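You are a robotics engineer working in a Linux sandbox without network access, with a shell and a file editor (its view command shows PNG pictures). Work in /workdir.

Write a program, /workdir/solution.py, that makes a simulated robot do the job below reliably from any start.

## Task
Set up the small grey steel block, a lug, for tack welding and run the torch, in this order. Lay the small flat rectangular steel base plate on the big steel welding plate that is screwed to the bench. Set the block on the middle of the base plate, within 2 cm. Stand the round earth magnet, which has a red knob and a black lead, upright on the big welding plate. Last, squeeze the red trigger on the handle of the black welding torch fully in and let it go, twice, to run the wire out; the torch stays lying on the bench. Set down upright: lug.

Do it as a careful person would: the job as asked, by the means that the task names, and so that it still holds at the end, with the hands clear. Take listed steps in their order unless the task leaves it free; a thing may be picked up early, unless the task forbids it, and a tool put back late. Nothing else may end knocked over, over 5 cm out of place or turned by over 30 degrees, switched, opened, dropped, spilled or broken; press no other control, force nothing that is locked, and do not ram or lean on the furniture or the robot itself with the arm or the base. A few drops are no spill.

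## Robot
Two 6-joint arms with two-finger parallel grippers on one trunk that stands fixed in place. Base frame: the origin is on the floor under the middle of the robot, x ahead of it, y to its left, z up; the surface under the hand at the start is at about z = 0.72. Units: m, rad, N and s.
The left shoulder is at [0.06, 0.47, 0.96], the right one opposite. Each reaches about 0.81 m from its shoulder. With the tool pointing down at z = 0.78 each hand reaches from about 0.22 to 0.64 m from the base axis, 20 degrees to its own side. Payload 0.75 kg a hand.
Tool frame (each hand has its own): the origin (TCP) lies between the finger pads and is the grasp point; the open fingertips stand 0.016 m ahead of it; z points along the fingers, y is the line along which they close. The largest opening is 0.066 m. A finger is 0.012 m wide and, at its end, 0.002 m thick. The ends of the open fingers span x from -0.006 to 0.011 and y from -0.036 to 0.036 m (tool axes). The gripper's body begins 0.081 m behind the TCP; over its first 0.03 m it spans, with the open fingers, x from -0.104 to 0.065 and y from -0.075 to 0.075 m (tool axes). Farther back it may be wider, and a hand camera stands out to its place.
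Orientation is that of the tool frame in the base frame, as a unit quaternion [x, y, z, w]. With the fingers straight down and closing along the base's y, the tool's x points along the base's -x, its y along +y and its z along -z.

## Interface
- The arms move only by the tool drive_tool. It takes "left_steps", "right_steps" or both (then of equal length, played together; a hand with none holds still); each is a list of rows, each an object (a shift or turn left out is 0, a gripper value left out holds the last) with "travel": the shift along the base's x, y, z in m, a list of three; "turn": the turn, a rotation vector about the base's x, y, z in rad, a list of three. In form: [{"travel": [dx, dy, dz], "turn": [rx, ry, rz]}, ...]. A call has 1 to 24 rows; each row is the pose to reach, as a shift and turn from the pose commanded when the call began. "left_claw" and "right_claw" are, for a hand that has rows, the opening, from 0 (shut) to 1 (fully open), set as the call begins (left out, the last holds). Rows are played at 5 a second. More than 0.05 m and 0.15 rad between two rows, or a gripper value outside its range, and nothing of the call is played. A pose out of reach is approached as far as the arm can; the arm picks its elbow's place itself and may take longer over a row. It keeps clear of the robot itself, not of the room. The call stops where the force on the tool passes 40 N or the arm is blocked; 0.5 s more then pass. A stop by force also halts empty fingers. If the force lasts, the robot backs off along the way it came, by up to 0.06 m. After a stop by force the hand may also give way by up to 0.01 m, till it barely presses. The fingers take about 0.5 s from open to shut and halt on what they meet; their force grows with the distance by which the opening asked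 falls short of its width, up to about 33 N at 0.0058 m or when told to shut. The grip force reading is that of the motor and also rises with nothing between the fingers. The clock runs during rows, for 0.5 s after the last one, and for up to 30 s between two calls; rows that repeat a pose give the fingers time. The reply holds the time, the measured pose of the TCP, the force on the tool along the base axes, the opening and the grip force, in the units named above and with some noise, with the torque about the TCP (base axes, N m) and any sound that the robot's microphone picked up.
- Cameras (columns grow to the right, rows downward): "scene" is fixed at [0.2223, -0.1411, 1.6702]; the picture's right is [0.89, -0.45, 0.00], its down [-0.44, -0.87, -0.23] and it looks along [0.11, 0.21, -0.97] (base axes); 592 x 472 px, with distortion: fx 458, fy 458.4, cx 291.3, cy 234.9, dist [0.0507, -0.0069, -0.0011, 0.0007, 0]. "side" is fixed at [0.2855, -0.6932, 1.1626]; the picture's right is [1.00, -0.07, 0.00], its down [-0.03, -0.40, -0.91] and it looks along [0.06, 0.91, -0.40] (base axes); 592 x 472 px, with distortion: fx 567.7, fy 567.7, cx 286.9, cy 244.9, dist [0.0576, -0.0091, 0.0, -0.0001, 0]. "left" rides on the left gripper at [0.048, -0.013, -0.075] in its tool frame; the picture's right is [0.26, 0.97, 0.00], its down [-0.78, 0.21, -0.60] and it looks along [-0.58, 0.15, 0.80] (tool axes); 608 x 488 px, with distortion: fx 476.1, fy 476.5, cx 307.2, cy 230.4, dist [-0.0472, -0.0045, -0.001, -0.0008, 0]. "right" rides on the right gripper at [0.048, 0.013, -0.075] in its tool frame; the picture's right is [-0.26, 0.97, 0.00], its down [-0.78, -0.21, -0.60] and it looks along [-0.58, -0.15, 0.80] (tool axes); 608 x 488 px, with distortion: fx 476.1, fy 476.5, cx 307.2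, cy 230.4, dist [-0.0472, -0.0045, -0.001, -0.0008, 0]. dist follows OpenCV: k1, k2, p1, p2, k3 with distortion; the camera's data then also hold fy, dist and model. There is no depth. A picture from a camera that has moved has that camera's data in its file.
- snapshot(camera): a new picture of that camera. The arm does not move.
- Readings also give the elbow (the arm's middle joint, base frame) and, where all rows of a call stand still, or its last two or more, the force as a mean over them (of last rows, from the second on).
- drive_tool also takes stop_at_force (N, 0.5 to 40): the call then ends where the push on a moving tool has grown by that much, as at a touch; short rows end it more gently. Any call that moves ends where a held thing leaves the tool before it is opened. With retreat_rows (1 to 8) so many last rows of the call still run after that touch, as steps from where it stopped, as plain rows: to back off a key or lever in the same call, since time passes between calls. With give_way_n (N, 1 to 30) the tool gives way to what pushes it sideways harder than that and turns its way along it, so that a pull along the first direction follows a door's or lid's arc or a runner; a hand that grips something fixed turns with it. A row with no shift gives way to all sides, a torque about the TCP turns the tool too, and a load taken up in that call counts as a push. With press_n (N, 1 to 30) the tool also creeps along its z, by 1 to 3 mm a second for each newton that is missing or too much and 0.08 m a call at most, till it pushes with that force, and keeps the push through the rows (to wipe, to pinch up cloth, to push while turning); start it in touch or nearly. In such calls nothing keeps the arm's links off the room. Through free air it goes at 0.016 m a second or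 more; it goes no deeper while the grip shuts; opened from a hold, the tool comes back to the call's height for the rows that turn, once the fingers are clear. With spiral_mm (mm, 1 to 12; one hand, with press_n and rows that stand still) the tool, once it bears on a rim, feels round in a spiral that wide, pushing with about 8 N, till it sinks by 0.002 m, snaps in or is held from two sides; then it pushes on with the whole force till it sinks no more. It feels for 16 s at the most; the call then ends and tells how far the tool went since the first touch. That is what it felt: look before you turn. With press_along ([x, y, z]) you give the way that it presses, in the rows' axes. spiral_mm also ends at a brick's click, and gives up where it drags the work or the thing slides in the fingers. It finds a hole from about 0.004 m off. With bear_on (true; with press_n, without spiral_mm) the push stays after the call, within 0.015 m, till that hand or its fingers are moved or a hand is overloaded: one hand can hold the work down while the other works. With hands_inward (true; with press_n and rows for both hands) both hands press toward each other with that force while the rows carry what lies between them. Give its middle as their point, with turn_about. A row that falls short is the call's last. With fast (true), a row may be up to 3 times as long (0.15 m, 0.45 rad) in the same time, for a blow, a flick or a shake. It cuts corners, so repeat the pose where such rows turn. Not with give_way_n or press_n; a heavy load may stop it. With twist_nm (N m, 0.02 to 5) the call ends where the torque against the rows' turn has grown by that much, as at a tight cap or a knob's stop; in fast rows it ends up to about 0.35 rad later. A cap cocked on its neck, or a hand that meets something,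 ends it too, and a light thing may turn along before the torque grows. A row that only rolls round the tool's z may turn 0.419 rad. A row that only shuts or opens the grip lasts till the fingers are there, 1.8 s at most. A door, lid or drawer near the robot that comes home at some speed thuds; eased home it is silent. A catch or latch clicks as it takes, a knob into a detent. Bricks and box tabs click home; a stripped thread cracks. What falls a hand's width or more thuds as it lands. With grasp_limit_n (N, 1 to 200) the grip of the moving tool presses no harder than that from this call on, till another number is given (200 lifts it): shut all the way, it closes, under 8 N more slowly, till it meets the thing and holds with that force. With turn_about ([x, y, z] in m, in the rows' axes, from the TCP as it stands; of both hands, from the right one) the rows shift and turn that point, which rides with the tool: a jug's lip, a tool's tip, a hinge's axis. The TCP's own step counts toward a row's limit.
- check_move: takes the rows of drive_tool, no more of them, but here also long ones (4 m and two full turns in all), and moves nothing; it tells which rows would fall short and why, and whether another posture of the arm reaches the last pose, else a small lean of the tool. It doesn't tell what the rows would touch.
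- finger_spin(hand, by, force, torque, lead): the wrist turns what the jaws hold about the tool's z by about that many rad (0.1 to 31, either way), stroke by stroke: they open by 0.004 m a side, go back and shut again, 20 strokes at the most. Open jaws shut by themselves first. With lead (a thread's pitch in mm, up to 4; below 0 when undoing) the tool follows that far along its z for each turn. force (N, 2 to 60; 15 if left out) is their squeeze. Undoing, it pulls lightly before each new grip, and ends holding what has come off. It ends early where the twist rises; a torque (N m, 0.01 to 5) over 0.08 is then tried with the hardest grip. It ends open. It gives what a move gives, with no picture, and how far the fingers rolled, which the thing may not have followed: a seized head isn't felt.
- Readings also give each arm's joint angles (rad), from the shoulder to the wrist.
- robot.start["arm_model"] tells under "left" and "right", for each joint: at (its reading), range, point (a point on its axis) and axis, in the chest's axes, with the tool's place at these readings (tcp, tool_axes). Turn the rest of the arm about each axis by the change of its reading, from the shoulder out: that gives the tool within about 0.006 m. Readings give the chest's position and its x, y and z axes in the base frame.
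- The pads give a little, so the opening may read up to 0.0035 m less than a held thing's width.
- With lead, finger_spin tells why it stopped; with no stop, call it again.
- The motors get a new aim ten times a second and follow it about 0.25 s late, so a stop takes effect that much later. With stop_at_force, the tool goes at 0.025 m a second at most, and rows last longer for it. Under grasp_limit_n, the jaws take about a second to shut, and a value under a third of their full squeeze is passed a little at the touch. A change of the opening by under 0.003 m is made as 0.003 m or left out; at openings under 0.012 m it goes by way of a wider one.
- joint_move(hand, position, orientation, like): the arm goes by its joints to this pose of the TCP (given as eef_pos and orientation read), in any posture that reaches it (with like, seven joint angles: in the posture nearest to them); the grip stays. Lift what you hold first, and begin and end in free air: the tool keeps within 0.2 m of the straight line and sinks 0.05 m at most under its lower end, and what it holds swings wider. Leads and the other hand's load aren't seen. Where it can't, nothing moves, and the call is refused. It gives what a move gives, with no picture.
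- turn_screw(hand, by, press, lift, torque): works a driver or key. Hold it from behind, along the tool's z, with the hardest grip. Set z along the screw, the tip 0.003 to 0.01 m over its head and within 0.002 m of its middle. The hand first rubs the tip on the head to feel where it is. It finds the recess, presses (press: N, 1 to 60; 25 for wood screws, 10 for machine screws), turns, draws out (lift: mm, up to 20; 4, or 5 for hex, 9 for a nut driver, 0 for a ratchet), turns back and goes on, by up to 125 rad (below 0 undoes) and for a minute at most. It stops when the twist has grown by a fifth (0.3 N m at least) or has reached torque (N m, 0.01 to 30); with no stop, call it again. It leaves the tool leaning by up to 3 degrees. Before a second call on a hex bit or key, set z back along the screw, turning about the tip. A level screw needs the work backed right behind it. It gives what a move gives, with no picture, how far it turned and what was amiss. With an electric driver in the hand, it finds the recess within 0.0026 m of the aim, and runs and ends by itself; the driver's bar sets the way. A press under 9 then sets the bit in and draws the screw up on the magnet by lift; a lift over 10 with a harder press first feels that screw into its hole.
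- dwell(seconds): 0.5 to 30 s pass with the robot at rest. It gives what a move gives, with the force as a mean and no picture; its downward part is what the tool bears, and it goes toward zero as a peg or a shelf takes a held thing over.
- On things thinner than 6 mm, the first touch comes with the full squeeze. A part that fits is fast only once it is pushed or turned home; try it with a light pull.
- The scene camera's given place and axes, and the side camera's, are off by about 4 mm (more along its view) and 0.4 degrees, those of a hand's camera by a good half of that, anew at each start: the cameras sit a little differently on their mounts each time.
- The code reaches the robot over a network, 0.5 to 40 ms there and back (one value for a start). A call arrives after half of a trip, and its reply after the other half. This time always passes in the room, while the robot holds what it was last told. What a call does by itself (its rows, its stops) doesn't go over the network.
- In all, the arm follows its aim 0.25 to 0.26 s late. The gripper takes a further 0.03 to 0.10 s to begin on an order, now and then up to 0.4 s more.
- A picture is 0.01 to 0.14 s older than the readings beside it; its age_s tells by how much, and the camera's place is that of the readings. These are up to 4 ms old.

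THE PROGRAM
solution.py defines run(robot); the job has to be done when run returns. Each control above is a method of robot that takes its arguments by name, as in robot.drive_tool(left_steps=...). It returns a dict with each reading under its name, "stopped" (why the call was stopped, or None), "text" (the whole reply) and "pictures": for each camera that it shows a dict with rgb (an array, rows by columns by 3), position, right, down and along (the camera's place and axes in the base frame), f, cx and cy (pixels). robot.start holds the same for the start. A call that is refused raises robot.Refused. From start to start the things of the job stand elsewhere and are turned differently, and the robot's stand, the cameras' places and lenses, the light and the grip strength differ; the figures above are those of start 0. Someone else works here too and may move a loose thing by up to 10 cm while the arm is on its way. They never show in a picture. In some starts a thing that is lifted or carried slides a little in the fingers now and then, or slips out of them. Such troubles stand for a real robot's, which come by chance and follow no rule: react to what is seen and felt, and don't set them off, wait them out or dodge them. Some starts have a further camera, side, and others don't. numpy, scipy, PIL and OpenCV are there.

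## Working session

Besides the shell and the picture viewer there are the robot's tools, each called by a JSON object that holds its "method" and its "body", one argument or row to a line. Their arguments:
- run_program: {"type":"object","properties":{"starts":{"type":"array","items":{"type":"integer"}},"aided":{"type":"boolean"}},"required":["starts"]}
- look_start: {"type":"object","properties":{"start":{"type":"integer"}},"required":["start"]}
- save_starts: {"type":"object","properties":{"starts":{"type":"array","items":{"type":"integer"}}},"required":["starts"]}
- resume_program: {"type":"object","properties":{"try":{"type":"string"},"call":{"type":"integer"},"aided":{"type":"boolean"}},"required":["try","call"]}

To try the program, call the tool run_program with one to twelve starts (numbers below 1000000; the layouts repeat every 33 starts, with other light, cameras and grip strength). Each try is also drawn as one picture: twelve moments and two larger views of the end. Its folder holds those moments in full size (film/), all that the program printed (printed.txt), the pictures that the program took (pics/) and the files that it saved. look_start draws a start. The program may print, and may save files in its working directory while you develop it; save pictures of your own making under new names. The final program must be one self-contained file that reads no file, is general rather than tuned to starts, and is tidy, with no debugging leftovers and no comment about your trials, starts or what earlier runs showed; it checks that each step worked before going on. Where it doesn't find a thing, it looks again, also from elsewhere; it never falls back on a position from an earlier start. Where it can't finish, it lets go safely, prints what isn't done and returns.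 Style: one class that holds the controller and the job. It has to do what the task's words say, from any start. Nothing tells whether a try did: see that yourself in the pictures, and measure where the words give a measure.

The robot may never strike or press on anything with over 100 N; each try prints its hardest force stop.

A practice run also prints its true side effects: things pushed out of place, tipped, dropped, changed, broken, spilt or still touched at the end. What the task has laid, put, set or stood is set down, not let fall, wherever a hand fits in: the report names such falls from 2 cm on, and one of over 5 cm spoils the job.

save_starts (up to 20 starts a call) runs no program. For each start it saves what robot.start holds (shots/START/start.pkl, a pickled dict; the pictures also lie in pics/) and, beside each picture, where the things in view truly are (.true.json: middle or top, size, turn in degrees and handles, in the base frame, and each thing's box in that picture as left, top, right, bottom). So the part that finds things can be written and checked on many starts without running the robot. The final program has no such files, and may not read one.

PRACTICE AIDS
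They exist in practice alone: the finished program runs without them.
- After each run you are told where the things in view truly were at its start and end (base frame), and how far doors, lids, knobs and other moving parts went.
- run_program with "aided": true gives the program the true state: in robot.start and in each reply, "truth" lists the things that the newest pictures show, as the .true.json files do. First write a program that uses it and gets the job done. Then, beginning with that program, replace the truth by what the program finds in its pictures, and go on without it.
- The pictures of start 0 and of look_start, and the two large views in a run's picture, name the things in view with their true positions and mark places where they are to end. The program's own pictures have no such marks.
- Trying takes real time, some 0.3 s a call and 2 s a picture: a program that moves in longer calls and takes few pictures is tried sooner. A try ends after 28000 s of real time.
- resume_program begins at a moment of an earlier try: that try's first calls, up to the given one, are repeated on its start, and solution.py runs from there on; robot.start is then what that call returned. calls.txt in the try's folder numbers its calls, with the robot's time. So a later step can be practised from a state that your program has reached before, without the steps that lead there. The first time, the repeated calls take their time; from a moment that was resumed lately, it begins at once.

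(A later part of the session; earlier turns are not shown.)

{"method": "run_program", "body": {
  "starts": [14,52,53,55,56,57,58,59]
}}

```text
start 14: the program ran to its end; ended at 1880 s after 548 calls; force stops 9, the hardest at 40 N; side effects: none; picture: runs/022_start14/film.png
truly, at the start (base frame, m): steel base plate middle [0.269, -0.064, 0.724], turned 62.0 degrees; welding plate top [0.6, 0.29, 0.732], turned -90.0 degrees; steel lug middle [0.346, 0.179, 0.735], turned -171.0 degrees; steel base plate top top [0.269, -0.064, 0.728], turned 62.0 degrees; earth magnet middle [0.6, -0.049, 0.743], turned -21.0 degrees; torch trigger middle [0.494, -0.156, 0.735], slid to -0.0 (shut 0.0, open 0.005); welding torch middle [0.485, -0.136, 0.735], turned -90.0 degrees; pliers middle [0.602, 0.527, 0.728], turned 5.0 degrees; bench grinder start button middle [0.622, -0.199, 0.765], slid to -0.0 (shut 0.0, open 0.005); earth lead middle [0.603, -0.232, 0.738]; wire brush middle [0.585, 0.615, 0.74], turned 0.0 degrees; bench grinder stop button middle [0.622, -0.243, 0.765], slid to -0.0 (shut 0.0, open 0.005); drive wheel middle [0.7, -0.115, 0.85], turned to 0.0 degrees (shut 0.0, open 360.0)
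truly, at the end (base frame, m): steel base plate middle [0.529, 0.358, 0.736], turned 71.0 degrees; welding plate top [0.6, 0.29, 0.732], turned -90.0 degrees; steel lug middle [0.53, 0.352, 0.755], turned -173.0 degrees; steel base plate top top [0.529, 0.358, 0.74], turned 71.0 degrees; earth magnet middle [0.494, 0.114, 0.755], turned -177.0 degrees; torch trigger middle [0.369, -0.113, 0.735], slid to -0.0 (shut 0.0, open 0.005)
truly, parts that move: torch trigger slides from 0 (shut) to 5 (open) mm: -0 at the start, -0 to -0 on the way, -0 at the end; bench grinder start button slides from 0 (shut) to 5 (open) mm: -0 at the start, -0 to -0 on the way, -0 at the end; bench grinder stop button slides from 0 (shut) to 5 (open) mm: -0 at the start, -0 to -0 on the way, -0 at the end; drive wheel turns from 0 (shut) to 360 (open) degrees: 0 at the start, 0 to 0 on the way, 0 at the end; welder power switch turns from 0 (shut) to 90 (open) degrees: 90 at the start, 90 to 90 on the way, 90 at the end
Not done: standing the earth magnet on the welding plate; squeezing the torch's trigger twice.
real 2226 calls 548 clock 1880.2

start 52: the program ran to its end; ended at 1318 s after 333 calls; force stops 1, the hardest at 40 N; side effects: none; picture: runs/022_start52/film.png
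truly, at the start (base frame, m): steel base plate middle [0.238, -0.025, 0.724], turned 30.0 degrees; welding plate top [0.55, 0.19, 0.732], turned -90.0 degrees; steel lug middle [0.269, 0.082, 0.735], turned -100.0 degrees; steel base plate top top [0.238, -0.025, 0.728], turned 30.0 degrees; earth magnet middle [0.536, -0.07, 0.743], turned -149.0 degrees; torch trigger middle [0.444, -0.257, 0.735], slid to -0.0 (shut 0.0, open 0.005); welding torch middle [0.435, -0.236, 0.735], turned -90.0 degrees; earth lead middle [0.527, -0.3, 0.751]; drive wheel middle [0.65, -0.215, 0.85], turned to 0.0 degrees (shut 0.0, open 360.0); bench grinder start button middle [0.572, -0.299, 0.765], slid to -0.0 (shut 0.0, open 0.005); bench grinder stop button middle [0.572, -0.343, 0.765], slid to -0.0 (shut 0.0, open 0.005)
truly, at the end (base frame, m): steel base plate middle [0.492, 0.259, 0.736], turned 39.0 degrees; welding plate top [0.55, 0.19, 0.732], turned -90.0 degrees; steel lug middle [0.491, 0.259, 0.755], turned -102.0 degrees; steel base plate top top [0.492, 0.259, 0.74], turned 39.0 degrees; earth magnet middle [0.682, -0.064, 0.743], turned -174.0 degrees; torch trigger middle [0.444, -0.257, 0.735], slid to -0.0 (shut 0.0, open 0.005)
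truly, parts that move: torch trigger slides from 0 (shut) to 5 (open) mm: -0 at the start, -0 to -0 on the way, -0 at the end; drive wheel turns from 0 (shut) to 360 (open) degrees: 0 at the start, 0 to 0 on the way, 0 at the end; bench grinder start button slides from 0 (shut) to 5 (open) mm: -0 at the start, -0 to -0 on the way, -0 at the end; bench grinder stop button slides from 0 (shut) to 5 (open) mm: -0 at the start, -0 to -0 on the way, -0 at the end
Not done: standing the earth magnet on the welding plate; squeezing the torch's trigger twice.
real 1785 calls 333 clock 1318.2

start 53: the program ran to its end; ended at 1124 s after 240 calls; force stops 0; side effects: none; picture: runs/022_start53/film.png
truly, at the start (base frame, m): steel base plate middle [0.28, 0.037, 0.724], turned 33.0 degrees; welding plate top [0.65, 0.24, 0.732], turned -90.0 degrees; steel lug middle [0.266, 0.302, 0.735], turned -46.0 degrees; steel base plate top top [0.28, 0.037, 0.728], turned 33.0 degrees; earth magnet middle [0.64, -0.105, 0.743], turned 175.0 degrees; torch trigger middle [0.544, -0.207, 0.735], slid to -0.0 (shut 0.0, open 0.005); welding torch middle [0.535, -0.186, 0.735], turned -90.0 degrees; earth lead middle [0.583, -0.306, 0.749]; bench grinder start button middle [0.672, -0.249, 0.765], slid to -0.0 (shut 0.0, open 0.005); drive wheel middle [0.75, -0.165, 0.85], turned to 0.0 degrees (shut 0.0, open 360.0); bench grinder stop button middle [0.672, -0.293, 0.765], slid to -0.0 (shut 0.0, open 0.005)
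truly, at the end (base frame, m): steel base plate middle [0.598, 0.345, 0.736], turned -4.0 degrees; welding plate top [0.65, 0.24, 0.732], turned -90.0 degrees; steel lug middle [0.598, 0.343, 0.755], turned -163.0 degrees; steel base plate top top [0.598, 0.345, 0.74], turned -4.0 degrees; earth magnet middle [0.741, -0.11, 0.743], turned 179.0 degrees; torch trigger middle [0.544, -0.207, 0.735], slid to -0.0 (shut 0.0, open 0.005)
truly, parts that move: torch trigger slides from 0 (shut) to 5 (open) mm: -0 at the start, -0 to -0 on the way, -0 at the end; bench grinder start button slides from 0 (shut) to 5 (open) mm: -0 at the start, -0 to -0 on the way, -0 at the end; drive wheel turns from 0 (shut) to 360 (open) degrees: 0 at the start, 0 to 0 on the way, 0 at the end; bench grinder stop button slides from 0 (shut) to 5 (open) mm: -0 at the start, -0 to -0 on the way, -0 at the end; bench scale tare button slides from 0 (shut) to 2 (open) mm: -0 at the start, -0 to -0 on the way, -0 at the end; welder power switch turns from 0 (shut) to 90 (open) degrees: 90 at the start, 90 to 90 on the way, 90 at the end
Not done: standing the earth magnet on the welding plate; squeezing the torch's trigger twice.
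real 1401 calls 240 clock 1124.0

start 55: the program ran to its end; ended at 420 s after 153 calls; force stops 1, the hardest at 40 N; side effects: none; picture: runs/022_start55/film.png
truly, at the start (base frame, m): steel base plate middle [0.242, 0.053, 0.724], turned -77.0 degrees; welding plate top [0.55, 0.19, 0.732], turned -90.0 degrees; steel lug middle [0.27, 0.166, 0.735], turned 88.0 degrees; steel base plate top top [0.242, 0.053, 0.728], turned -77.0 degrees; earth magnet middle [0.578, -0.137, 0.743], turned -49.0 degrees; torch trigger middle [0.444, -0.257, 0.735], slid to -0.0 (shut 0.0, open 0.005); welding torch middle [0.435, -0.236, 0.735], turned -90.0 degrees; drive wheel middle [0.65, -0.215, 0.85], turned to 0.0 degrees (shut 0.0, open 360.0); bench grinder start button middle [0.572, -0.299, 0.765], slid to -0.0 (shut 0.0, open 0.005); bench grinder stop button middle [0.572, -0.343, 0.765], slid to -0.0 (shut 0.0, open 0.005); earth lead middle [0.541, -0.423, 0.736]; pliers middle [0.552, 0.427, 0.728], turned 5.0 degrees; quench pot middle [0.785, -0.125, 0.773], turned -90.0 degrees
truly, at the end (base frame, m): steel base plate middle [0.494, 0.256, 0.736], turned -83.0 degrees; welding plate top [0.55, 0.19, 0.732], turned -90.0 degrees; steel lug middle [0.492, 0.257, 0.755], turned 87.0 degrees; steel base plate top top [0.494, 0.256, 0.74], turned -83.0 degrees; earth magnet middle [0.464, 0.062, 0.755], turned -10.0 degrees; torch trigger middle [0.442, -0.257, 0.735], slid to -0.0 (shut 0.0, open 0.005)
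truly, parts that move: torch trigger slides from 0 (shut) to 5 (open) mm: -0 at the start, -0 to 5.1 on the way, -0 at the end; drive wheel turns from 0 (shut) to 360 (open) degrees: 0 at the start, 0 to 0 on the way, 0 at the end; bench grinder start button slides from 0 (shut) to 5 (open) mm: -0 at the start, -0 to -0 on the way, -0 at the end; bench grinder stop button slides from 0 (shut) to 5 (open) mm: -0 at the start, -0 to -0 on the way, -0 at the end; bench scale tare button slides from 0 (shut) to 2 (open) mm: -0 at the start, -0 to -0 on the way, -0 at the end; welder power switch turns from 0 (shut) to 90 (open) degrees: 90 at the start, 90 to 90 on the way, 90 at the end; current dial turns from -60 (shut) to 60 (open) degrees: 0 at the start, 0 to 0 on the way, 0 at the end; trigger mode switch turns from 0 (shut) to 90 (open) degrees: 0 at the start, 0 to 0 on the way, 0 at the end
The job is done.
real 518 calls 153 clock 419.6

start 56: the program ran to its end; ended at 529 s after 166 calls; force stops 0; side effects: none; picture: runs/022_start56/film.png
truly, at the start (base frame, m): steel base plate middle [0.273, -0.082, 0.724], turned 12.0 degrees; welding plate top [0.6, 0.19, 0.732], turned -90.0 degrees; steel lug middle [0.233, 0.261, 0.735], turned -37.0 degrees; steel base plate top top [0.273, -0.082, 0.728], turned 12.0 degrees; earth magnet middle [0.6, -0.129, 0.743], turned -117.0 degrees; torch trigger middle [0.494, -0.257, 0.735], slid to -0.0 (shut 0.0, open 0.005); welding torch middle [0.485, -0.236, 0.735], turned -90.0 degrees; pliers middle [0.602, 0.427, 0.728], turned 5.0 degrees; drive wheel middle [0.7, -0.215, 0.85], turned to 0.0 degrees (shut 0.0, open 360.0); bench grinder start button middle [0.622, -0.299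, 0.765], slid to -0.0 (shut 0.0, open 0.005)
truly, at the end (base frame, m): steel base plate middle [0.536, 0.305, 0.736], turned -50.0 degrees; welding plate top [0.6, 0.19, 0.732], turned -90.0 degrees; steel lug middle [0.53, 0.298, 0.755], turned -121.0 degrees; steel base plate top top [0.536, 0.305, 0.74], turned -50.0 degrees; earth magnet middle [0.506, 0.073, 0.755], turned -81.0 degrees; torch trigger middle [0.485, -0.256, 0.735], slid to -0.0 (shut 0.0, open 0.005)
truly, parts that move: torch trigger slides from 0 (shut) to 5 (open) mm: -0 at the start, -0 to 5.1 on the way, -0 at the end; drive wheel turns from 0 (shut) to 360 (open) degrees: 0 at the start, 0 to 0 on the way, 0 at the end; bench grinder start button slides from 0 (shut) to 5 (open) mm: -0 at the start, -0 to -0 on the way, -0 at the end; bench grinder stop button slides from 0 (shut) to 5 (open) mm: -0 at the start, -0 to -0 on the way, -0 at the end; bench scale tare button slides from 0 (shut) to 2 (open) mm: -0 at the start, -0 to -0 on the way, -0 at the end
The job is done.
real 634 calls 166 clock 528.7

start 57: the program ran to its end; ended at 318 s after 116 calls; force stops 0; side effects: none; picture: runs/022_start57/film.png
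truly, at the start (base frame, m): steel base plate middle [0.352, 0.091, 0.724], turned 48.0 degrees; welding plate top [0.55, 0.24, 0.732], turned -90.0 degrees; steel lug middle [0.371, 0.255, 0.735], turned -128.0 degrees; steel base plate top top [0.352, 0.091, 0.728], turned 48.0 degrees; earth magnet middle [0.567, -0.02, 0.743], turned -170.0 degrees; torch trigger middle [0.444, -0.207, 0.735], slid to -0.0 (shut 0.0, open 0.005); welding torch middle [0.435, -0.186, 0.735], turned -90.0 degrees; bench grinder start button middle [0.572, -0.249, 0.765], slid to -0.0 (shut 0.0, open 0.005); drive wheel middle [0.65, -0.165, 0.85], turned to 0.0 degrees (shut 0.0, open 360.0); bench grinder stop button middle [0.572, -0.293, 0.765], slid to -0.0 (shut 0.0, open 0.005); earth lead middle [0.543, -0.338, 0.727]; pliers middle [0.552, 0.477, 0.728], turned 5.0 degrees
truly, at the end (base frame, m): steel base plate middle [0.5, 0.31, 0.736], turned 49.0 degrees; welding plate top [0.55, 0.24, 0.732], turned -90.0 degrees; steel lug middle [0.494, 0.308, 0.755], turned -141.0 degrees; steel base plate top top [0.5, 0.31, 0.74], turned 49.0 degrees; earth magnet middle [0.462, 0.105, 0.755], turned -138.0 degrees; torch trigger middle [0.44, -0.207, 0.735], slid to -0.0 (shut 0.0, open 0.005)
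truly, parts that move: torch trigger slides from 0 (shut) to 5 (open) mm: -0 at the start, -0 to 5 on the way, -0 at the end; bench grinder start button slides from 0 (shut) to 5 (open) mm: -0 at the start, -0 to -0 on the way, -0 at the end; drive wheel turns from 0 (shut) to 360 (open) degrees: 0 at the start, 0 to 0 on the way, 0 at the end; bench grinder stop button slides from 0 (shut) to 5 (open) mm: -0 at the start, -0 to -0 on the way, -0 at the end; welder power switch turns from 0 (shut) to 90 (open) degrees: 90 at the start, 90 to 90 on the way, 90 at the end; current dial turns from -60 (shut) to 60 (open) degrees: 0 at the start, 0 to 0 on the way, 0 at the end; trigger mode switch turns from 0 (shut) to 90 (open) degrees: 0 at the start, 0 to 0 on the way, 0 at the end
The job is done.
real 373 calls 116 clock 318.4

start 58: the program ran to its end; ended at 514 s after 159 calls; force stops 0; side effects: none; picture: runs/022_start58/film.png
truly, at the start (base frame, m): steel base plate middle [0.395, -0.007, 0.724], turned -22.0 degrees; welding plate top [0.6, 0.19, 0.732], turned -90.0 degrees; steel lug middle [0.253, 0.069, 0.735], turned -49.0 degrees; steel base plate top top [0.395, -0.007, 0.728], turned -22.0 degrees; earth magnet middle [0.598, -0.062, 0.743], turned 21.0 degrees; torch trigger middle [0.494, -0.256, 0.735], slid to -0.0 (shut 0.0, open 0.005); welding torch middle [0.485, -0.236, 0.735], turned -90.0 degrees; drive wheel middle [0.7, -0.215, 0.85], turned to 0.0 degrees (shut 0.0, open 360.0); bench grinder start button middle [0.622, -0.299, 0.765], slid to -0.0 (shut 0.0, open 0.005); bench grinder stop button middle [0.622, -0.343, 0.765], slid to -0.0 (shut 0.0, open 0.005); pliers middle [0.602, 0.427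, 0.728], turned 5.0 degrees; earth lead middle [0.629, -0.37, 0.727]
truly, at the end (base frame, m): steel base plate middle [0.541, 0.261, 0.736], turned 15.0 degrees; welding plate top [0.6, 0.19, 0.732], turned -90.0 degrees; steel lug middle [0.539, 0.273, 0.755], turned -155.0 degrees; steel base plate top top [0.541, 0.261, 0.74], turned 15.0 degrees; earth magnet middle [0.512, 0.068, 0.755], turned 23.0 degrees; torch trigger middle [0.491, -0.256, 0.735], slid to -0.0 (shut 0.0, open 0.005)
truly, parts that move: torch trigger slides from 0 (shut) to 5 (open) mm: -0 at the start, -0 to 5 on the way, -0 at the end; drive wheel turns from 0 (shut) to 360 (open) degrees: 0 at the start, 0 to 0 on the way, 0 at the end; bench grinder start button slides from 0 (shut) to 5 (open) mm: -0 at the start, -0 to -0 on the way, -0 at the end; bench grinder stop button slides from 0 (shut) to 5 (open) mm: -0 at the start, -0 to -0 on the way, -0 at the end; welder power switch turns from 0 (shut) to 90 (open) degrees: 90 at the start, 90 to 90 on the way, 90 at the end; current dial turns from -60 (shut) to 60 (open) degrees: 0 at the start, 0 to 0 on the way, 0 at the end
The job is done.
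real 555 calls 159 clock 514.5

start 59: the program ran to its end; ended at 594 s after 181 calls; force stops 3, the hardest at 40 N; side effects: none; picture: runs/022_start59/film.png
truly, at the start (base frame, m): steel base plate middle [0.261, -0.099, 0.724], turned 103.0 degrees; welding plate top [0.6, 0.19, 0.732], turned -90.0 degrees; steel lug middle [0.287, 0.246, 0.735], turned 138.0 degrees; steel base plate top top [0.261, -0.099, 0.728], turned 103.0 degrees; earth magnet middle [0.603, -0.089, 0.743], turned 142.0 degrees; torch trigger middle [0.494, -0.257, 0.735], slid to -0.0 (shut 0.0, open 0.005); welding torch middle [0.485, -0.236, 0.735], turned -90.0 degrees; pliers middle [0.602, 0.427, 0.728], turned 5.0 degrees; drive wheel middle [0.7, -0.215, 0.85], turned to 0.0 degrees (shut 0.0, open 360.0); bench grinder start button middle [0.622, -0.299, 0.765], slid to -0.0 (shut 0.0, open 0.005)
truly, at the end (base frame, m): steel base plate middle [0.54, 0.261, 0.736], turned 132.0 degrees; welding plate top [0.6, 0.19, 0.732], turned -90.0 degrees; steel lug middle [0.536, 0.261, 0.755], turned 32.0 degrees; steel base plate top top [0.54, 0.261, 0.74], turned 132.0 degrees; earth magnet middle [0.503, 0.062, 0.755], turned -179.0 degrees; torch trigger middle [0.492, -0.256, 0.735], slid to -0.0 (shut 0.0, open 0.005)
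truly, parts that move: torch trigger slides from 0 (shut) to 5 (open) mm: -0 at the start, -0 to 5 on the way, -0 at the end; drive wheel turns from 0 (shut) to 360 (open) degrees: 0 at the start, 0 to 0 on the way, 0 at the end; bench grinder start button slides from 0 (shut) to 5 (open) mm: -0 at the start, -0 to -0 on the way, -0 at the end; bench grinder stop button slides from 0 (shut) to 5 (open) mm: -0 at the start, -0 to -0 on the way, -0 at the end
The job is done.
real 695 calls 181 clock 593.6
```

```bash
cd /workdir/dev; wc -l p1.py p1b.py p2.py p3.py dbg0.py; cat p3.py
```

```text
  360 p1.py
   75 p1b.py
  292 p2.py
  624 p3.py
   76 dbg0.py
 1427 total


# ---------------------------------------------------------------- the job

GRIP_WIDTHS = {BASE_PLATE: (0.0555, 0.0615), MAGNET: (0.027, 0.041)}
KNOB_ALONE = 0.034   # a wider grip on the magnet has its lead between the fingers
NAMES = {TORCH_HANDLE: "torch", MAGNET: "earth magnet", BASE_PLATE: "base plate", LUG: "lug"}
STEPS = {BASE_PLATE: "laying the base plate on the welding plate",
         LUG: "setting the lug on the middle of the base plate",
         MAGNET: "standing the earth magnet on the welding plate",
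         TORCH_HANDLE: "squeezing the torch's trigger twice"}
ROUNDS = 20   # of looking and acting, before the job is given up


class Setback(Exception):
    """A move or a grasp went wrong; the job lets go, looks again and tries anew."""


class Job:
    """Drives the arms, watches the bench and works through the steps."""

    def __init__(self, robot):
        self.robot, self.reading = robot, robot.start
        self.arms = {}
        for hand in HANDS:
            place, axes = self.read_pose(hand)
            view = make_view(robot.start["pictures"][hand])
            mount = (axes.T @ (view.pos - place), axes.T @ view.rot)
            self.arms[hand] = SimpleNamespace(
                joints=joint_angles(hand, place, axes), side=np.zeros(6), lead=np.zeros(6),
                stickiness=0.044, tilt=np.eye(3), rise=0.0, given_mount=mount, mount=mount,
                mount_share=0.6, parked=False, at_work=False, carrying=None)
        self.plate = None
        self.things, self.last_seen = {}, {}
        self.done = set()
        self.squeezes = 0
        self.attempt = None   # the hand at work and the pose that it is making for
        self.failures = []    # the attempts that ended in a setback

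    # ---- moving

    def read_pose(self, hand):
        return (np.array(self.reading[f"{hand}_eef_pos"]),
                Rotation.from_quat(self.reading[f"{hand}_orientation"]).as_matrix())

    def true_pose(self, hand):
        """The reading, less the errors of height and tilt that the hand's camera has shown."""
        place, axes = self.read_pose(hand)
        return place + self.arms[hand].rise * UP, self.arms[hand].tilt @ axes

    def pose(self, hand):
        return pose_of(*self.true_pose(hand))

    def aim(self, hand):
        """The pose that the hand strives for: its own in free air, a deeper one in touch."""
        arm = self.arms[hand]
        place, axes = tool_pose(hand, arm.joints)
        return pose_of(place + arm.rise * UP, arm.tilt @ axes)

    def width(self, hand):
        return self.reading[f"{hand}_width"]

    def play(self, hand, rows, **options):
        """One call of drive_tool; the last row is repeated so that the arm comes to rest."""
        steps = [{"travel": list(map(float, travel)), "turn": list(map(float, turn))}
                 for travel, turn in rows + rows[-1:]]
        try:
            self.reading = self.robot.drive_tool(**{f"{hand}_steps": steps}, **options)
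            trouble = self.reading["stopped"]
        except self.robot.Refused as refusal:
            trouble = f"was refused a move: {refusal}"
        if trouble:
            arm = self.arms[hand]
            arm.joints = joint_angles(hand, *self.read_pose(hand))
            arm.side, arm.lead, arm.at_work = np.zeros(6), np.zeros(6), True
            raise Setback(f"the {hand} hand {trouble}")

    def orders_for(self, hand, path, bend):
        """The joint angles to order along a path, with each joint led by its friction.

        A joint that rests is eased first, so that it offsets the friction of the one that moves.
        """
        arm = self.arms[hand]

        def order():
            return arm.joints + arm.lead * friction_lag(arm.joints, arm.stickiness)

        orders = [order()]
        for target in joint_angles(hand, path[:, :3] - arm.rise * UP, arm.tilt.T @ tool_axes(path)):
            for q, alone in in_turns(arm.joints, target, bend):
                change = q - arm.joints
                arm.side = np.clip(arm.side + change / 0.002, -1, 1)
                lead = arm.side.copy()
                if alone:
                    resting = LIFT + ELBOW - alone
                    arm.lead[resting] = lead[resting] = 0.7 * arm.side[alone]
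                    orders.append(order())
                arm.joints, arm.lead = q, lead
                travel, turn = np.linalg.norm(step_between(hand, orders[-1], order()), axis=1)
                count = 1 + int(max(travel / 0.045, turn / 0.14,
                                    abs(change[ELBOW]) / (0.03 * max(q[ELBOW], 0.6) ** 2)))
                orders += list(np.linspace(orders[-1], order(), count + 1)[1:])
                orders += [order()] * bool(alone)
        return orders

    def drive(self, hand, stops, touching=False, sliding=False, stride=0.03):
        """Go through these stops, and learn the shoulder's friction from short, free moves.

        In free air the next move starts from the reading, so that errors do not add up;
        in touch it starts from the aim, so that the push stays. A slide keeps its height.
        """
        arm = self.arms[hand]
        arm.parked = False
        first, first_side = arm.joints, arm.side
        path = path_through(hand, [self.aim(hand), *stops], stride)
        orders = self.orders_for(hand, path, None if sliding else min(3 * stride, 0.05))
        for begin in range(0, len(orders) - 1, 23):
            self.play(hand, [step_between(hand, orders[begin], order)
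                             for order in orders[begin + 1:begin + 24]])
        if not (touching or sliding):
            last, arm.joints = arm.joints, joint_angles(hand, *self.read_pose(hand))
            if arm.carrying is None and np.abs(last - first).max() < 0.2:
                lag = ((last - arm.joints) * (arm.side - first_side))[LIFT]
                arm.stickiness = np.clip(arm.stickiness + 0.25 * lag, 0.025, 0.06)

    def move(self, hand, goal, within=np.inf, stride=0.02):
        """Go straight to a pose in free air, and correct until it is met within a distance."""
        places = []
        for _ in range(3):
            self.drive(hand, [goal], stride=stride)
            places.append(self.pose(hand)[:3])
            miss = np.linalg.norm(places[-1] - goal[:3])
            if miss < within:
                return
        if miss > max(0.006, np.linalg.norm(places[-1] - places[-2])):
            raise Setback(f"something is in the way of the {hand} hand")

    def travel(self, hand, goal):
        """Take the empty hand to a pose, over whatever is in the way; the other one is parked."""
        for other in HANDS:
            if other != hand:
                self.park(other)
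        self.drive(hand, best_route(hand, self.aim(hand), goal, self.obstacles()))

    def park(self, hand):
        """Fold an arm over the platform, where it hides nothing of the bench."""
        arm = self.arms[hand]
        if not arm.parked:
            arm.tilt, arm.rise = np.eye(3), 0.0
            self.drive(hand, best_route(hand, self.aim(hand), PARKED[hand], self.obstacles()))
            arm.parked = True

    def set_fingers(self, hand, opening):
        """Open (1) or shut (0) the fingers, and give them time; returns their width."""
        self.play(hand, [(np.zeros(3), np.zeros(3))] * 3, **{f"{hand}_claw": opening})
        return self.width(hand)

    def touch_down(self, hand, goal):
        """Lower the hand to a pose, and on until something bears it or a magnet snaps on."""
        try:
            self.drive(hand, [raised(goal, 0.008)], touching=True, stride=0.008)
            for _ in range(14):
                before = self.pose(hand)[2]
                self.drive(hand, [raised(self.aim(hand), -0.005)], touching=True)
                height = self.pose(hand)[2]
                push = before - self.aim(hand)[2]
                if before - height < 0.002 and push > (0.005 if height < goal[2] + 0.01 else 0.025):
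                    return
        except Setback:
            if self.pose(hand)[2] < goal[2] + 0.02:
                return
            raise
        raise Setback("nothing was there to bear the hand")

    def let_go(self, hand):
        """Ease off the push, open the fingers and draw them back."""
        arm = self.arms[hand]
        holding, arm.carrying = arm.carrying is not None, None
        if holding:
            self.drive(hand, [raised(self.aim(hand), 0.002)], touching=True)
        self.set_fingers(hand, 1.0)
        self.move(hand, backed(self.pose(hand), 0.06), stride=0.012)
        arm.at_work = False

    def put_down(self, hand):
        """Set a held thing down on the free bench below it, or at the nearer end of its way."""
        ends = self.arms[hand].carrying
        for count in range(3):
            here = self.pose(hand)
            goal = raised(here, ends[0][2] - here[2])
            room = distance_to(self.obstacles() + [extent(self.plate)], np.r_[here[:2], BENCH_Z])
            try:
                if count < 2 and room < 0.06:
                    goal = min(ends, key=lambda end: np.linalg.norm(end[:2] - here[:2]))
                    if np.linalg.norm(goal[:2] - here[:2]) > 0.02:
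                        self.drive(hand, [raised(goal, max(here[2] - goal[2], 0.035))])
                self.touch_down(hand, goal)
                return
            except Setback as setback:
                print(f"Setback: {setback}.")

    def withdraw(self):
        """Set down whatever a hand still holds, take the hands off the work and park them."""
        for hand, arm in self.arms.items():
            if arm.carrying is not None and self.width(hand) > 0.01:
                self.put_down(hand)
            if arm.at_work:
                self.let_go(hand)
        for hand in HANDS:
            self.park(hand)

    def obstacles(self, without=None):
        boxes = [(thing_at((0, 0), 0, 0, None), PLATFORM)]
        if self.plate is not None:
            boxes += [(self.plate, box) for box in FIXTURES]
        for kind, thing in self.things.items():
            if kind != without:
                boxes += [(thing, box) for box in TORCH] if kind == TORCH_HANDLE else [extent(thing)]
        return boxes

    def room(self, kind, gap):
        """What a grasp of this thing has to keep clear of; the big plate's rim counts mildly."""
        rim = thing_at(self.plate.foot, BENCH_Z - 0.006, self.plate.yaw, WELDING_PLATE)
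        return SimpleNamespace(obstacles=self.obstacles(kind) + [extent(rim)], gap=gap,
                               failures=self.failures)

    # ---- looking

    def look(self, camera):
        """A new view; a hand's camera is placed by where it sees its own fingertips."""
        view = make_view(self.robot.snapshot(camera=camera)["pictures"][camera])
        if camera not in HANDS:
            return view
        arm, shut = self.arms[camera], (OPENING - self.width(camera)) / 2
        if shut < 0.0005:
            view.pos, view.rot = arm.given_mount
            fingers = [("dark", FINGER_OUTLINE * [1, side, 1]) for side in (-1, 1)]
            change, share = fit_camera(view, fingers, view.pos, np.repeat([0.003, 0.004], 3),
                                       (32, 16, 8, 4, 2.5), closed=False)
            if share > arm.mount_share:
                fitted = moved_view(view, view.pos, change)
                arm.mount, arm.mount_share = (fitted.pos, fitted.rot), share
        view.pos, view.rot = arm.mount
        for side in (-1, 1):
            hide(view, (np.vstack([FINGER_OUTLINE, FINGER_ROOT]) - [0, shut, 0]) * [1, side, 1], 5)
        place, axes = self.true_pose(camera)
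        view.pos, view.rot = place + axes @ view.pos, axes @ view.rot
        return view

    def sight(self, hand, thing, radius):
        """Find a thing again with the hand's camera, and learn how far off the hand's reading is.

        Returns the thing in that hand's own reckoning, or None.
        """
        arm = self.arms[hand]
        seen = closer_look(self.look(hand), thing, self.true_pose(hand)[0], radius)
        if seen is None:
            return None
        thing, turn, rise = seen
        arm.tilt, arm.rise = turn @ arm.tilt, arm.rise + rise
        return thing

    def expect(self, hand, thing, radius):
        """The same, for a thing that has to be there, and as it was."""
        seen = self.sight(hand, thing, radius)
        if seen is None or seen.size != thing.size or abs(wrap(seen.yaw - thing.yaw)) > 0.5:
            raise Setback("the hand does not see the thing as it was")
        return seen

    def visits(self, spot, distance, count):
        """Hold a hand's camera over a spot, each time from another side; yields that hand."""
        poses = np.stack(np.broadcast_arrays(*spot, YAWS[:, None], LEANS), -1)
        poses = backed(poses, distance, 0.4 * distance)
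        costs = np.array([awkwardness(hand, poses, self.obstacles()) + 3 * (LEANS + 0.2) ** 2
                          + np.abs(joint_angles(hand, poses[..., :3], tool_axes(poses))
                                   - arm.joints).sum(-1) / 20 for hand, arm in self.arms.items()])
        costs += 0.4 * np.sin(YAWS * len(self.failures))[:, None]   # new sides after a setback
        for _ in range(count if np.isfinite(costs.min()) else 0):
            hand, yaw, lean = np.unravel_index(costs.argmin(), costs.shape)
            costs += 2 * np.maximum(np.cos(YAWS - YAWS[yaw]), 0)[:, None]
            self.travel(HANDS[hand], poses[yaw, lean])
            yield HANDS[hand]

    def inspect(self, thing):
        """A thing as a hand sees it from close by, or None if it is not there.

        A lug by the base plate is measured from that plate, which cancels the hand's own error.
        """
        base, found = self.things.get(BASE_PLATE), None
        beside = shows_by_lines(thing) and np.linalg.norm(thing.foot - base.foot) < 0.11
        for hand in self.visits(thing.foot, 0.115, 2):
            mark = self.sight(hand, base, 0.04) if beside else None
            error = mark.foot - base.foot if mark else np.zeros(3)
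            guess = thing_at(thing.foot + error, thing.foot[2], thing.yaw, thing.size)
            seen = self.sight(hand, guess, 0.07)
            if seen:
                found = seen
                found.foot -= error
                if mark or not beside:
                    break
        if found and beside:
            on_base = np.all(np.abs(to_local(base, found.foot)[:2]) < np.array(BASE_PLATE[:2]) / 2)
            found.foot[2] = PLATE_Z + on_base * BASE_PLATE[2]
        return found

    def identify(self, kind, view, spot=None):
        """The likeliest place of a thing in a fixed camera's view, or in a hand's view of a spot."""
        known = self.obstacles()
        if kind in (BASE_PLATE, LUG):
            for frame, box in known:
                hide(view, to_base(frame, corners(*box)), 2 if spot is None else 25)
< truncated lines 319-335 >
...     hide(view, corners(*PLATFORM), 2)
        return view

    def further_views(self, near):
        """The side camera's view, then the hands' from over the bench, each with its spot."""
        if "side" in self.robot.start["pictures"]:
            yield self.fixed_view("side"), None
        for spot in nearest_first(LOOKOUTS, near):
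            for hand in self.visits(spot, 0.28, 1):
                yield self.look(hand), spot

    def guesses(self, kind):
        """Places at which to look for a thing that the scene camera does not show."""
        last = self.last_seen.get(kind)
        near = last.foot if last else MIDDLE
        yield last
        if kind == LUG:
            for spot in nearest_first(to_base(self.plate, PLATE_SPOTS), near):
                yield thing_at(spot, PLATE_Z, 0, LUG)
        for view, spot in self.further_views(near):
            yield self.identify(kind, view, spot)

    def locate(self, kind, scene):
        """Find a thing. The scene camera's word will do, save for a lug that has been handled."""
        thing, last = self.identify(kind, scene), self.last_seen.get(kind)
        if thing and not (kind == LUG and (self.failures or last and on_steel(last))):
            return thing
        for guess in filter(None, itertools.chain([thing], self.guesses(kind))):
            thing = self.inspect(guess)
            if thing:
                return thing
        raise Setback(f"the {NAMES[kind]} is nowhere to be seen")

    def survey(self):
        """Find the welding plate, once, and all things anew."""
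        scene = self.fixed_view("scene")
        if self.plate is None:
            views = itertools.chain([(scene, None)], self.further_views(MIDDLE))
            self.plate = next(filter(None, (find_welding_plate(view) for view, _ in views)), None)
        if self.plate is None:
            raise Setback("the welding plate is nowhere to be seen")
        self.last_seen.update(self.things)
        self.things = {}
        for kind in NAMES:
            self.things[kind] = self.locate(kind, scene)

    # ---- handling

    def approach(self, hand, thing, turn, lean, shift=np.zeros(3)):
        """Bring the open fingers just over a thing, by sight; returns the pose on it."""
        def grasp():
            return grasp_pose(thing.size, to_base(thing, shift), thing.yaw + turn, lean)

        self.attempt = hand, grasp()
        self.travel(hand, backed(grasp(), 0.085, 0.025))
        thing = self.expect(hand, thing, 0.045)
        clear = {BASE_PLATE: 0.016, MAGNET: 0.024}.get(thing.size, 0.03)
        self.arms[hand].at_work = True
        self.move(hand, backed(grasp(), clear + 0.012))
        for _ in range(4):
            thing = self.expect(hand, thing, 0.0)
            self.move(hand, backed(grasp(), clear), 0.003, stride=0.008)
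            miss = (self.pose(hand) - grasp())[:3] @ tool_axes(grasp())
            if abs(miss[1]) < (0.0008 if thing.size == BASE_PLATE else 0.002):
                break
        if thing.size == MAGNET:
            # A round knob tells little of the hand's tilt, so it is sighted between the fingers too.
            self.move(hand, backed(grasp(), 0.004), 0.004, stride=0.005)
            thing = self.expect(hand, thing, 0.0)
        return grasp()

    def pick(self, hand, thing, turn, lean):
        """Take hold of a thing and check the grip by its width; returns the hand's pose."""
        grasp = self.approach(hand, thing, turn, lean)
        if thing.size == BASE_PLATE:
            self.drive(hand, [raised(grasp, -0.003)], touching=True, stride=0.006)
        else:
            self.move(hand, grasp, 0.0035, stride=0.005)
        across = thing.size[1] if abs(np.cos(turn)) > 0.7 else thing.size[0]
        least, most = GRIP_WIDTHS.get(thing.size, (across - 0.0045, across + 0.002))
        if not least < self.set_fingers(hand, 0.0) < most:
            raise Setback(f"the fingers shut to {self.width(hand)} m")
        return self.pose(hand)

    def take_bearings(self, hand, place):
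        """Look at the base plate from over the pose in which the lug is to be set on it.

        Returns that pose in the hand's own reckoning, with the hand's tilt and rise there.
        """
        arm, base = self.arms[hand], self.things[BASE_PLATE]
        self.attempt = hand, place
        for lean in (min(place[4], 0.2), place[4]):
            pose = backed(np.r_[place[:4], lean], 0.1, 0.04)
            if np.isfinite(awkwardness(hand, pose[None], self.obstacles())[0]):
                break
        self.travel(hand, pose)
        seen = self.expect(hand, base, 0.04)
        return place + np.r_[seen.foot - base.foot, 0, 0], arm.tilt, arm.rise

    def transfer(self, kind, plan):
        """Take a thing, carry it low and set it down as planned."""
        thing, goal, hand, arm = self.things[kind], plan.goal, plan.hand, self.arms[plan.hand]
        start = grasp_pose(thing.size, thing.foot, thing.yaw + plan.turn, plan.lean)
        end = place = grasp_pose(goal.size, goal.foot, goal.yaw + plan.turn, plan.last_lean)
        underside = to_base(thing, top_face(thing.size) * [1, 1, 0])
        load = np.c_[(underside - start[:3]) @ tool_axes(start), np.zeros(4)]
        obstacles = higher_than(max(thing.foot[2], goal.foot[2]), self.obstacles(kind))
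        up, across, _ = best_route(hand, start, end, obstacles, load)
        bearings = self.take_bearings(hand, end) if kind == LUG and on_steel(goal) else None

        taken = self.pick(hand, thing, plan.turn, plan.lean)
        held, arm.carrying, self.attempt = self.width(hand), [taken], (hand, start)
        if kind == MAGNET and (held > KNOB_ALONE or not self.bears_weight(hand)):
            self.draw_in(hand, taken)
            return
        self.move(hand, taken + up - start, 0.008, stride=0.01)
        if bearings:
            place, arm.tilt, arm.rise = bearings
        arm.carrying, self.attempt = [taken, place], (hand, end)
        if self.width(hand) > held - 0.005:
            self.drive(hand, [raised(place, across[2] - end[2])], stride=0.02)
            self.move(hand, raised(place, 0.026), 0.012 if kind == MAGNET else 0.005)
        if self.width(hand) < held - 0.005:
            raise Setback(f"the {NAMES[kind]} has slipped from the fingers")
        self.touch_down(hand, place)
        self.things[kind] = goal
        self.let_go(hand)

    def bears_weight(self, hand):
        """Try to lift what the hand holds; at full stretch the arm may be too weak for it."""
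        arm, taken = self.arms[hand], self.pose(hand)
        self.drive(hand, [raised(taken, 0.028)], touching=True, stride=0.01)
        if self.pose(hand)[2] < taken[2] + 0.004:
            return False
        arm.joints = joint_angles(hand, *self.read_pose(hand))
        return True

    def slide(self, hand, start, shift):
        """Slide what the hand holds along the surface, ease off the pull and let go."""
        self.drive(hand, [start, start + shift], sliding=True, stride=0.004)
        self.drive(hand, [self.pose(hand)], sliding=True)
        self.arms[hand].carrying = None
        self.let_go(hand)

    def draw_in(self, hand, taken):
        """Slide the magnet over the bench toward the shoulder, to take it there in another way."""
        foot, stages = self.things[MAGNET].foot, self.stages(MAGNET)[0]
        gain = np.linalg.norm(foot - SHOULDER[hand]) - np.linalg.norm(stages - SHOULDER[hand], axis=1)
        costs = np.linalg.norm(stages - foot, axis=1) - 3 * np.minimum(gain, 0.055)
        shift = np.r_[stages[costs.argmin()] - foot, 0, 0]
        self.slide(hand, taken, shift)
        self.failures.append((hand, taken + shift))

    def slide_magnet(self, plan):
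        """Slide the magnet along the welding plate, to which it clings too hard to be lifted."""
        thing = self.things[MAGNET]
        shift = plan.goal.foot - thing.foot
        shift *= 1 + 0.015 / np.linalg.norm(shift)   # the soft joints give that far
        self.slide(plan.hand, self.pick(plan.hand, thing, plan.turn, plan.lean),
                   np.r_[shift, wrap(plan.goal.yaw - thing.yaw), 0])

    def drag(self, stages, onward, room):
        """Slide the base plate, with the fingertips on its top, to where it can be taken."""
        thing = self.things[BASE_PLATE]
        distance = np.linalg.norm(stages - thing.foot, axis=1)
        turn = round(thing.yaw / YAWS[1]) % len(YAWS)
        shift = stages[(np.minimum(onward[:, turn], 20) + 30 * distance).argmin()] - thing.foot
        ends = thing.foot + BASE_PLATE[2] * UP + [0 * shift, shift]
        costs = np.array([grasp_costs(hand, BASE_PLATE, ends, YAWS, room).sum(0) for hand in HANDS])
        if np.isinf(costs.min()):
            return False
        hand, yaw, lean = np.unravel_index(costs.argmin(), costs.shape)
        hand, yaw, lean = HANDS[hand], YAWS[yaw], LEANS[lean]
        press = grasp_pose(BASE_PLATE, ends[0], yaw, lean)
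        self.attempt = hand, press
        self.travel(hand, backed(press, 0.075, 0.02))
        thing = self.expect(hand, thing, 0.04)
        press = grasp_pose(BASE_PLATE, thing.foot + BASE_PLATE[2] * UP, yaw, lean)
        self.arms[hand].at_work = True
        self.move(hand, backed(press, 0.025))
        self.expect(hand, thing, 0.0)
        self.set_fingers(hand, 0.35)
        self.touch_down(hand, press)
        pushed = raised(self.aim(hand), -0.006)
        self.drive(hand, [pushed, pushed + np.r_[shift, 0, 0]], sliding=True, stride=0.008)
        self.move(hand, raised(self.pose(hand), 0.03))
        self.let_go(hand)
        return True

    # ---- the steps

    def stages(self, kind):
        """The free places on the bench from which a thing may be taken on, and their costs."""
        thing = self.things[kind]
        free = distance_to(self.obstacles(kind) + [extent(self.plate)], STAGES)
        stages = STAGES[free > thing.size[0] / 2 + 0.02]
        lead_in_way = (kind == MAGNET) & (to_local(self.plate, stages)[:, 1] < -0.11)
        return stages, 1.5 + 2 * np.linalg.norm(stages - thing.foot, axis=1) + 3 * lead_in_way

    def goals(self, kind):
        """The feet at which a thing may be set down, and how unwelcome each is."""
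        if self.things[kind].size in LUG_FALLEN:
            return self.stages(kind)
        if kind == LUG:
            return to_base(self.things[BASE_PLATE], [[0, 0, BASE_PLATE[2]]]), np.zeros(1)
        if kind == BASE_PLATE:
            spots = corners(np.linspace(-0.11, 0.04, 6), np.linspace(-0.07, 0.05, 5), (0.012,))
            prices = 4 * np.abs(spots[:, 0] + 0.08) + 3 * spots[:, 1]
        else:
            spots = corners(np.linspace(-0.09, 0.12, 8), np.linspace(-0.1, 0.08, 7), (0.012,))
            prices = 4 * (0.12 - spots[:, 0]) + 3 * (spots[:, 0] < 0.02)
        feet = to_base(self.plate, spots)
        if on_steel(self.things[kind]):
            prices = 20 * np.linalg.norm(feet - self.things[kind].foot, axis=1)
        free = distance_to(self.obstacles(kind), feet) > 0.07
        return feet[free], prices[free]

    def bring(self, kind, room):
        """Move a thing to its place, or to a stage on the bench from which it can get there."""
        thing = self.things[kind]
        erect = thing.size in LUG_FALLEN
        feet, prices = self.goals(kind)
        prices = np.tile(prices[:, None], len(YAWS))
        plan = best_transfer(thing, feet, prices, room, erect)
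        if kind == MAGNET and on_steel(thing) and np.isfinite(plan.cost):
            self.slide_magnet(plan)
            return True
        if plan.cost > 3:
            stages, detour = self.stages(kind)
            onward = onward_costs(thing.size, stages, feet, prices, room, erect) + detour[:, None]
            plan = min(plan, best_transfer(thing, stages, onward, room), key=lambda p: p.cost)
        if np.isinf(plan.cost):
            return kind == BASE_PLATE and self.drag(stages, onward, room)
        self.transfer(kind, plan)
        return True

    def run_wire(self, room):
        """Squeeze the trigger against the handle until it has been fully in twice."""
        torch = self.things[TORCH_HANDLE]
        shifts = corners((0, -0.015, 0.015), (0, -0.007), (0,))
        costs = np.array([grasp_costs(hand, TORCH_HANDLE, to_base(torch, shifts),
                                      torch.yaw + YAWS[::18], room) for hand in HANDS])
        costs += 30 * np.abs(shifts).sum(1)[:, None, None]
        if np.isinf(costs.min()):
            return False
        hand, shift, turn, lean = np.unravel_index(costs.argmin(), costs.shape)
        hand = HANDS[hand]
        self.move(hand, self.approach(hand, torch, turn * np.pi, LEANS[lean], shifts[shift]),
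                  0.002, stride=0.008)
        while self.squeezes < 2:
            width = self.set_fingers(hand, 0.0)
            if "click" not in str(self.reading.get("heard")) and not 0.031 < width < 0.0395:
                raise Setback(f"the trigger did not go in; the fingers shut to {width} m")
            self.squeezes += 1
            self.set_fingers(hand, 1.0)
        self.let_go(hand)
        return True

    def do_step(self, kind):
        """Work on a step with as wide a gap to the obstacles as lets a hand get at the thing."""
        for gap in GAPS:
            room = self.room(kind, gap)
            if self.run_wire(room) if kind == TORCH_HANDLE else self.bring(kind, room):
                return
        raise Setback(f"no hand can get at the {NAMES[kind]}")

    def is_done(self, kind):
        """Whether this thing's step holds; one that held before is judged less strictly."""
        thing, slack = self.things[kind], 0.007 * (kind in self.done)
        if kind == TORCH_HANDLE:
            return self.squeezes >= 2
        if kind == LUG:
            off_middle = np.linalg.norm((thing.foot - self.things[BASE_PLATE].foot)[:2])
            return thing.size == LUG and on_steel(thing) and off_middle < 0.012 + slack
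        return np.all(np.abs(to_local(self.plate, thing.foot)[:2] + 0.01) - slack < [0.15, 0.11])

    def work(self):
        """Look, do the first step that does not hold yet, and so on until all of them hold."""
        for count in range(ROUNDS + 3):
            try:
                self.withdraw()
                if len(self.done) == len(STEPS) or count >= ROUNDS:
                    break
                self.attempt = None
                self.survey()
                self.done = {kind for kind in STEPS if self.is_done(kind)}
                if len(self.done) < len(STEPS):
                    self.do_step(next(kind for kind in STEPS if kind not in self.done))
            except Setback as setback:
                print(f"Setback: {setback}.")
                self.failures.append(self.attempt or (None, np.zeros(5)))
        left = [step for kind, step in STEPS.items() if kind not in self.done]
        print(f"Not done: {'; '.join(left)}." if left else "The job is done.")


def run(robot):
    Job(robot).work()
```

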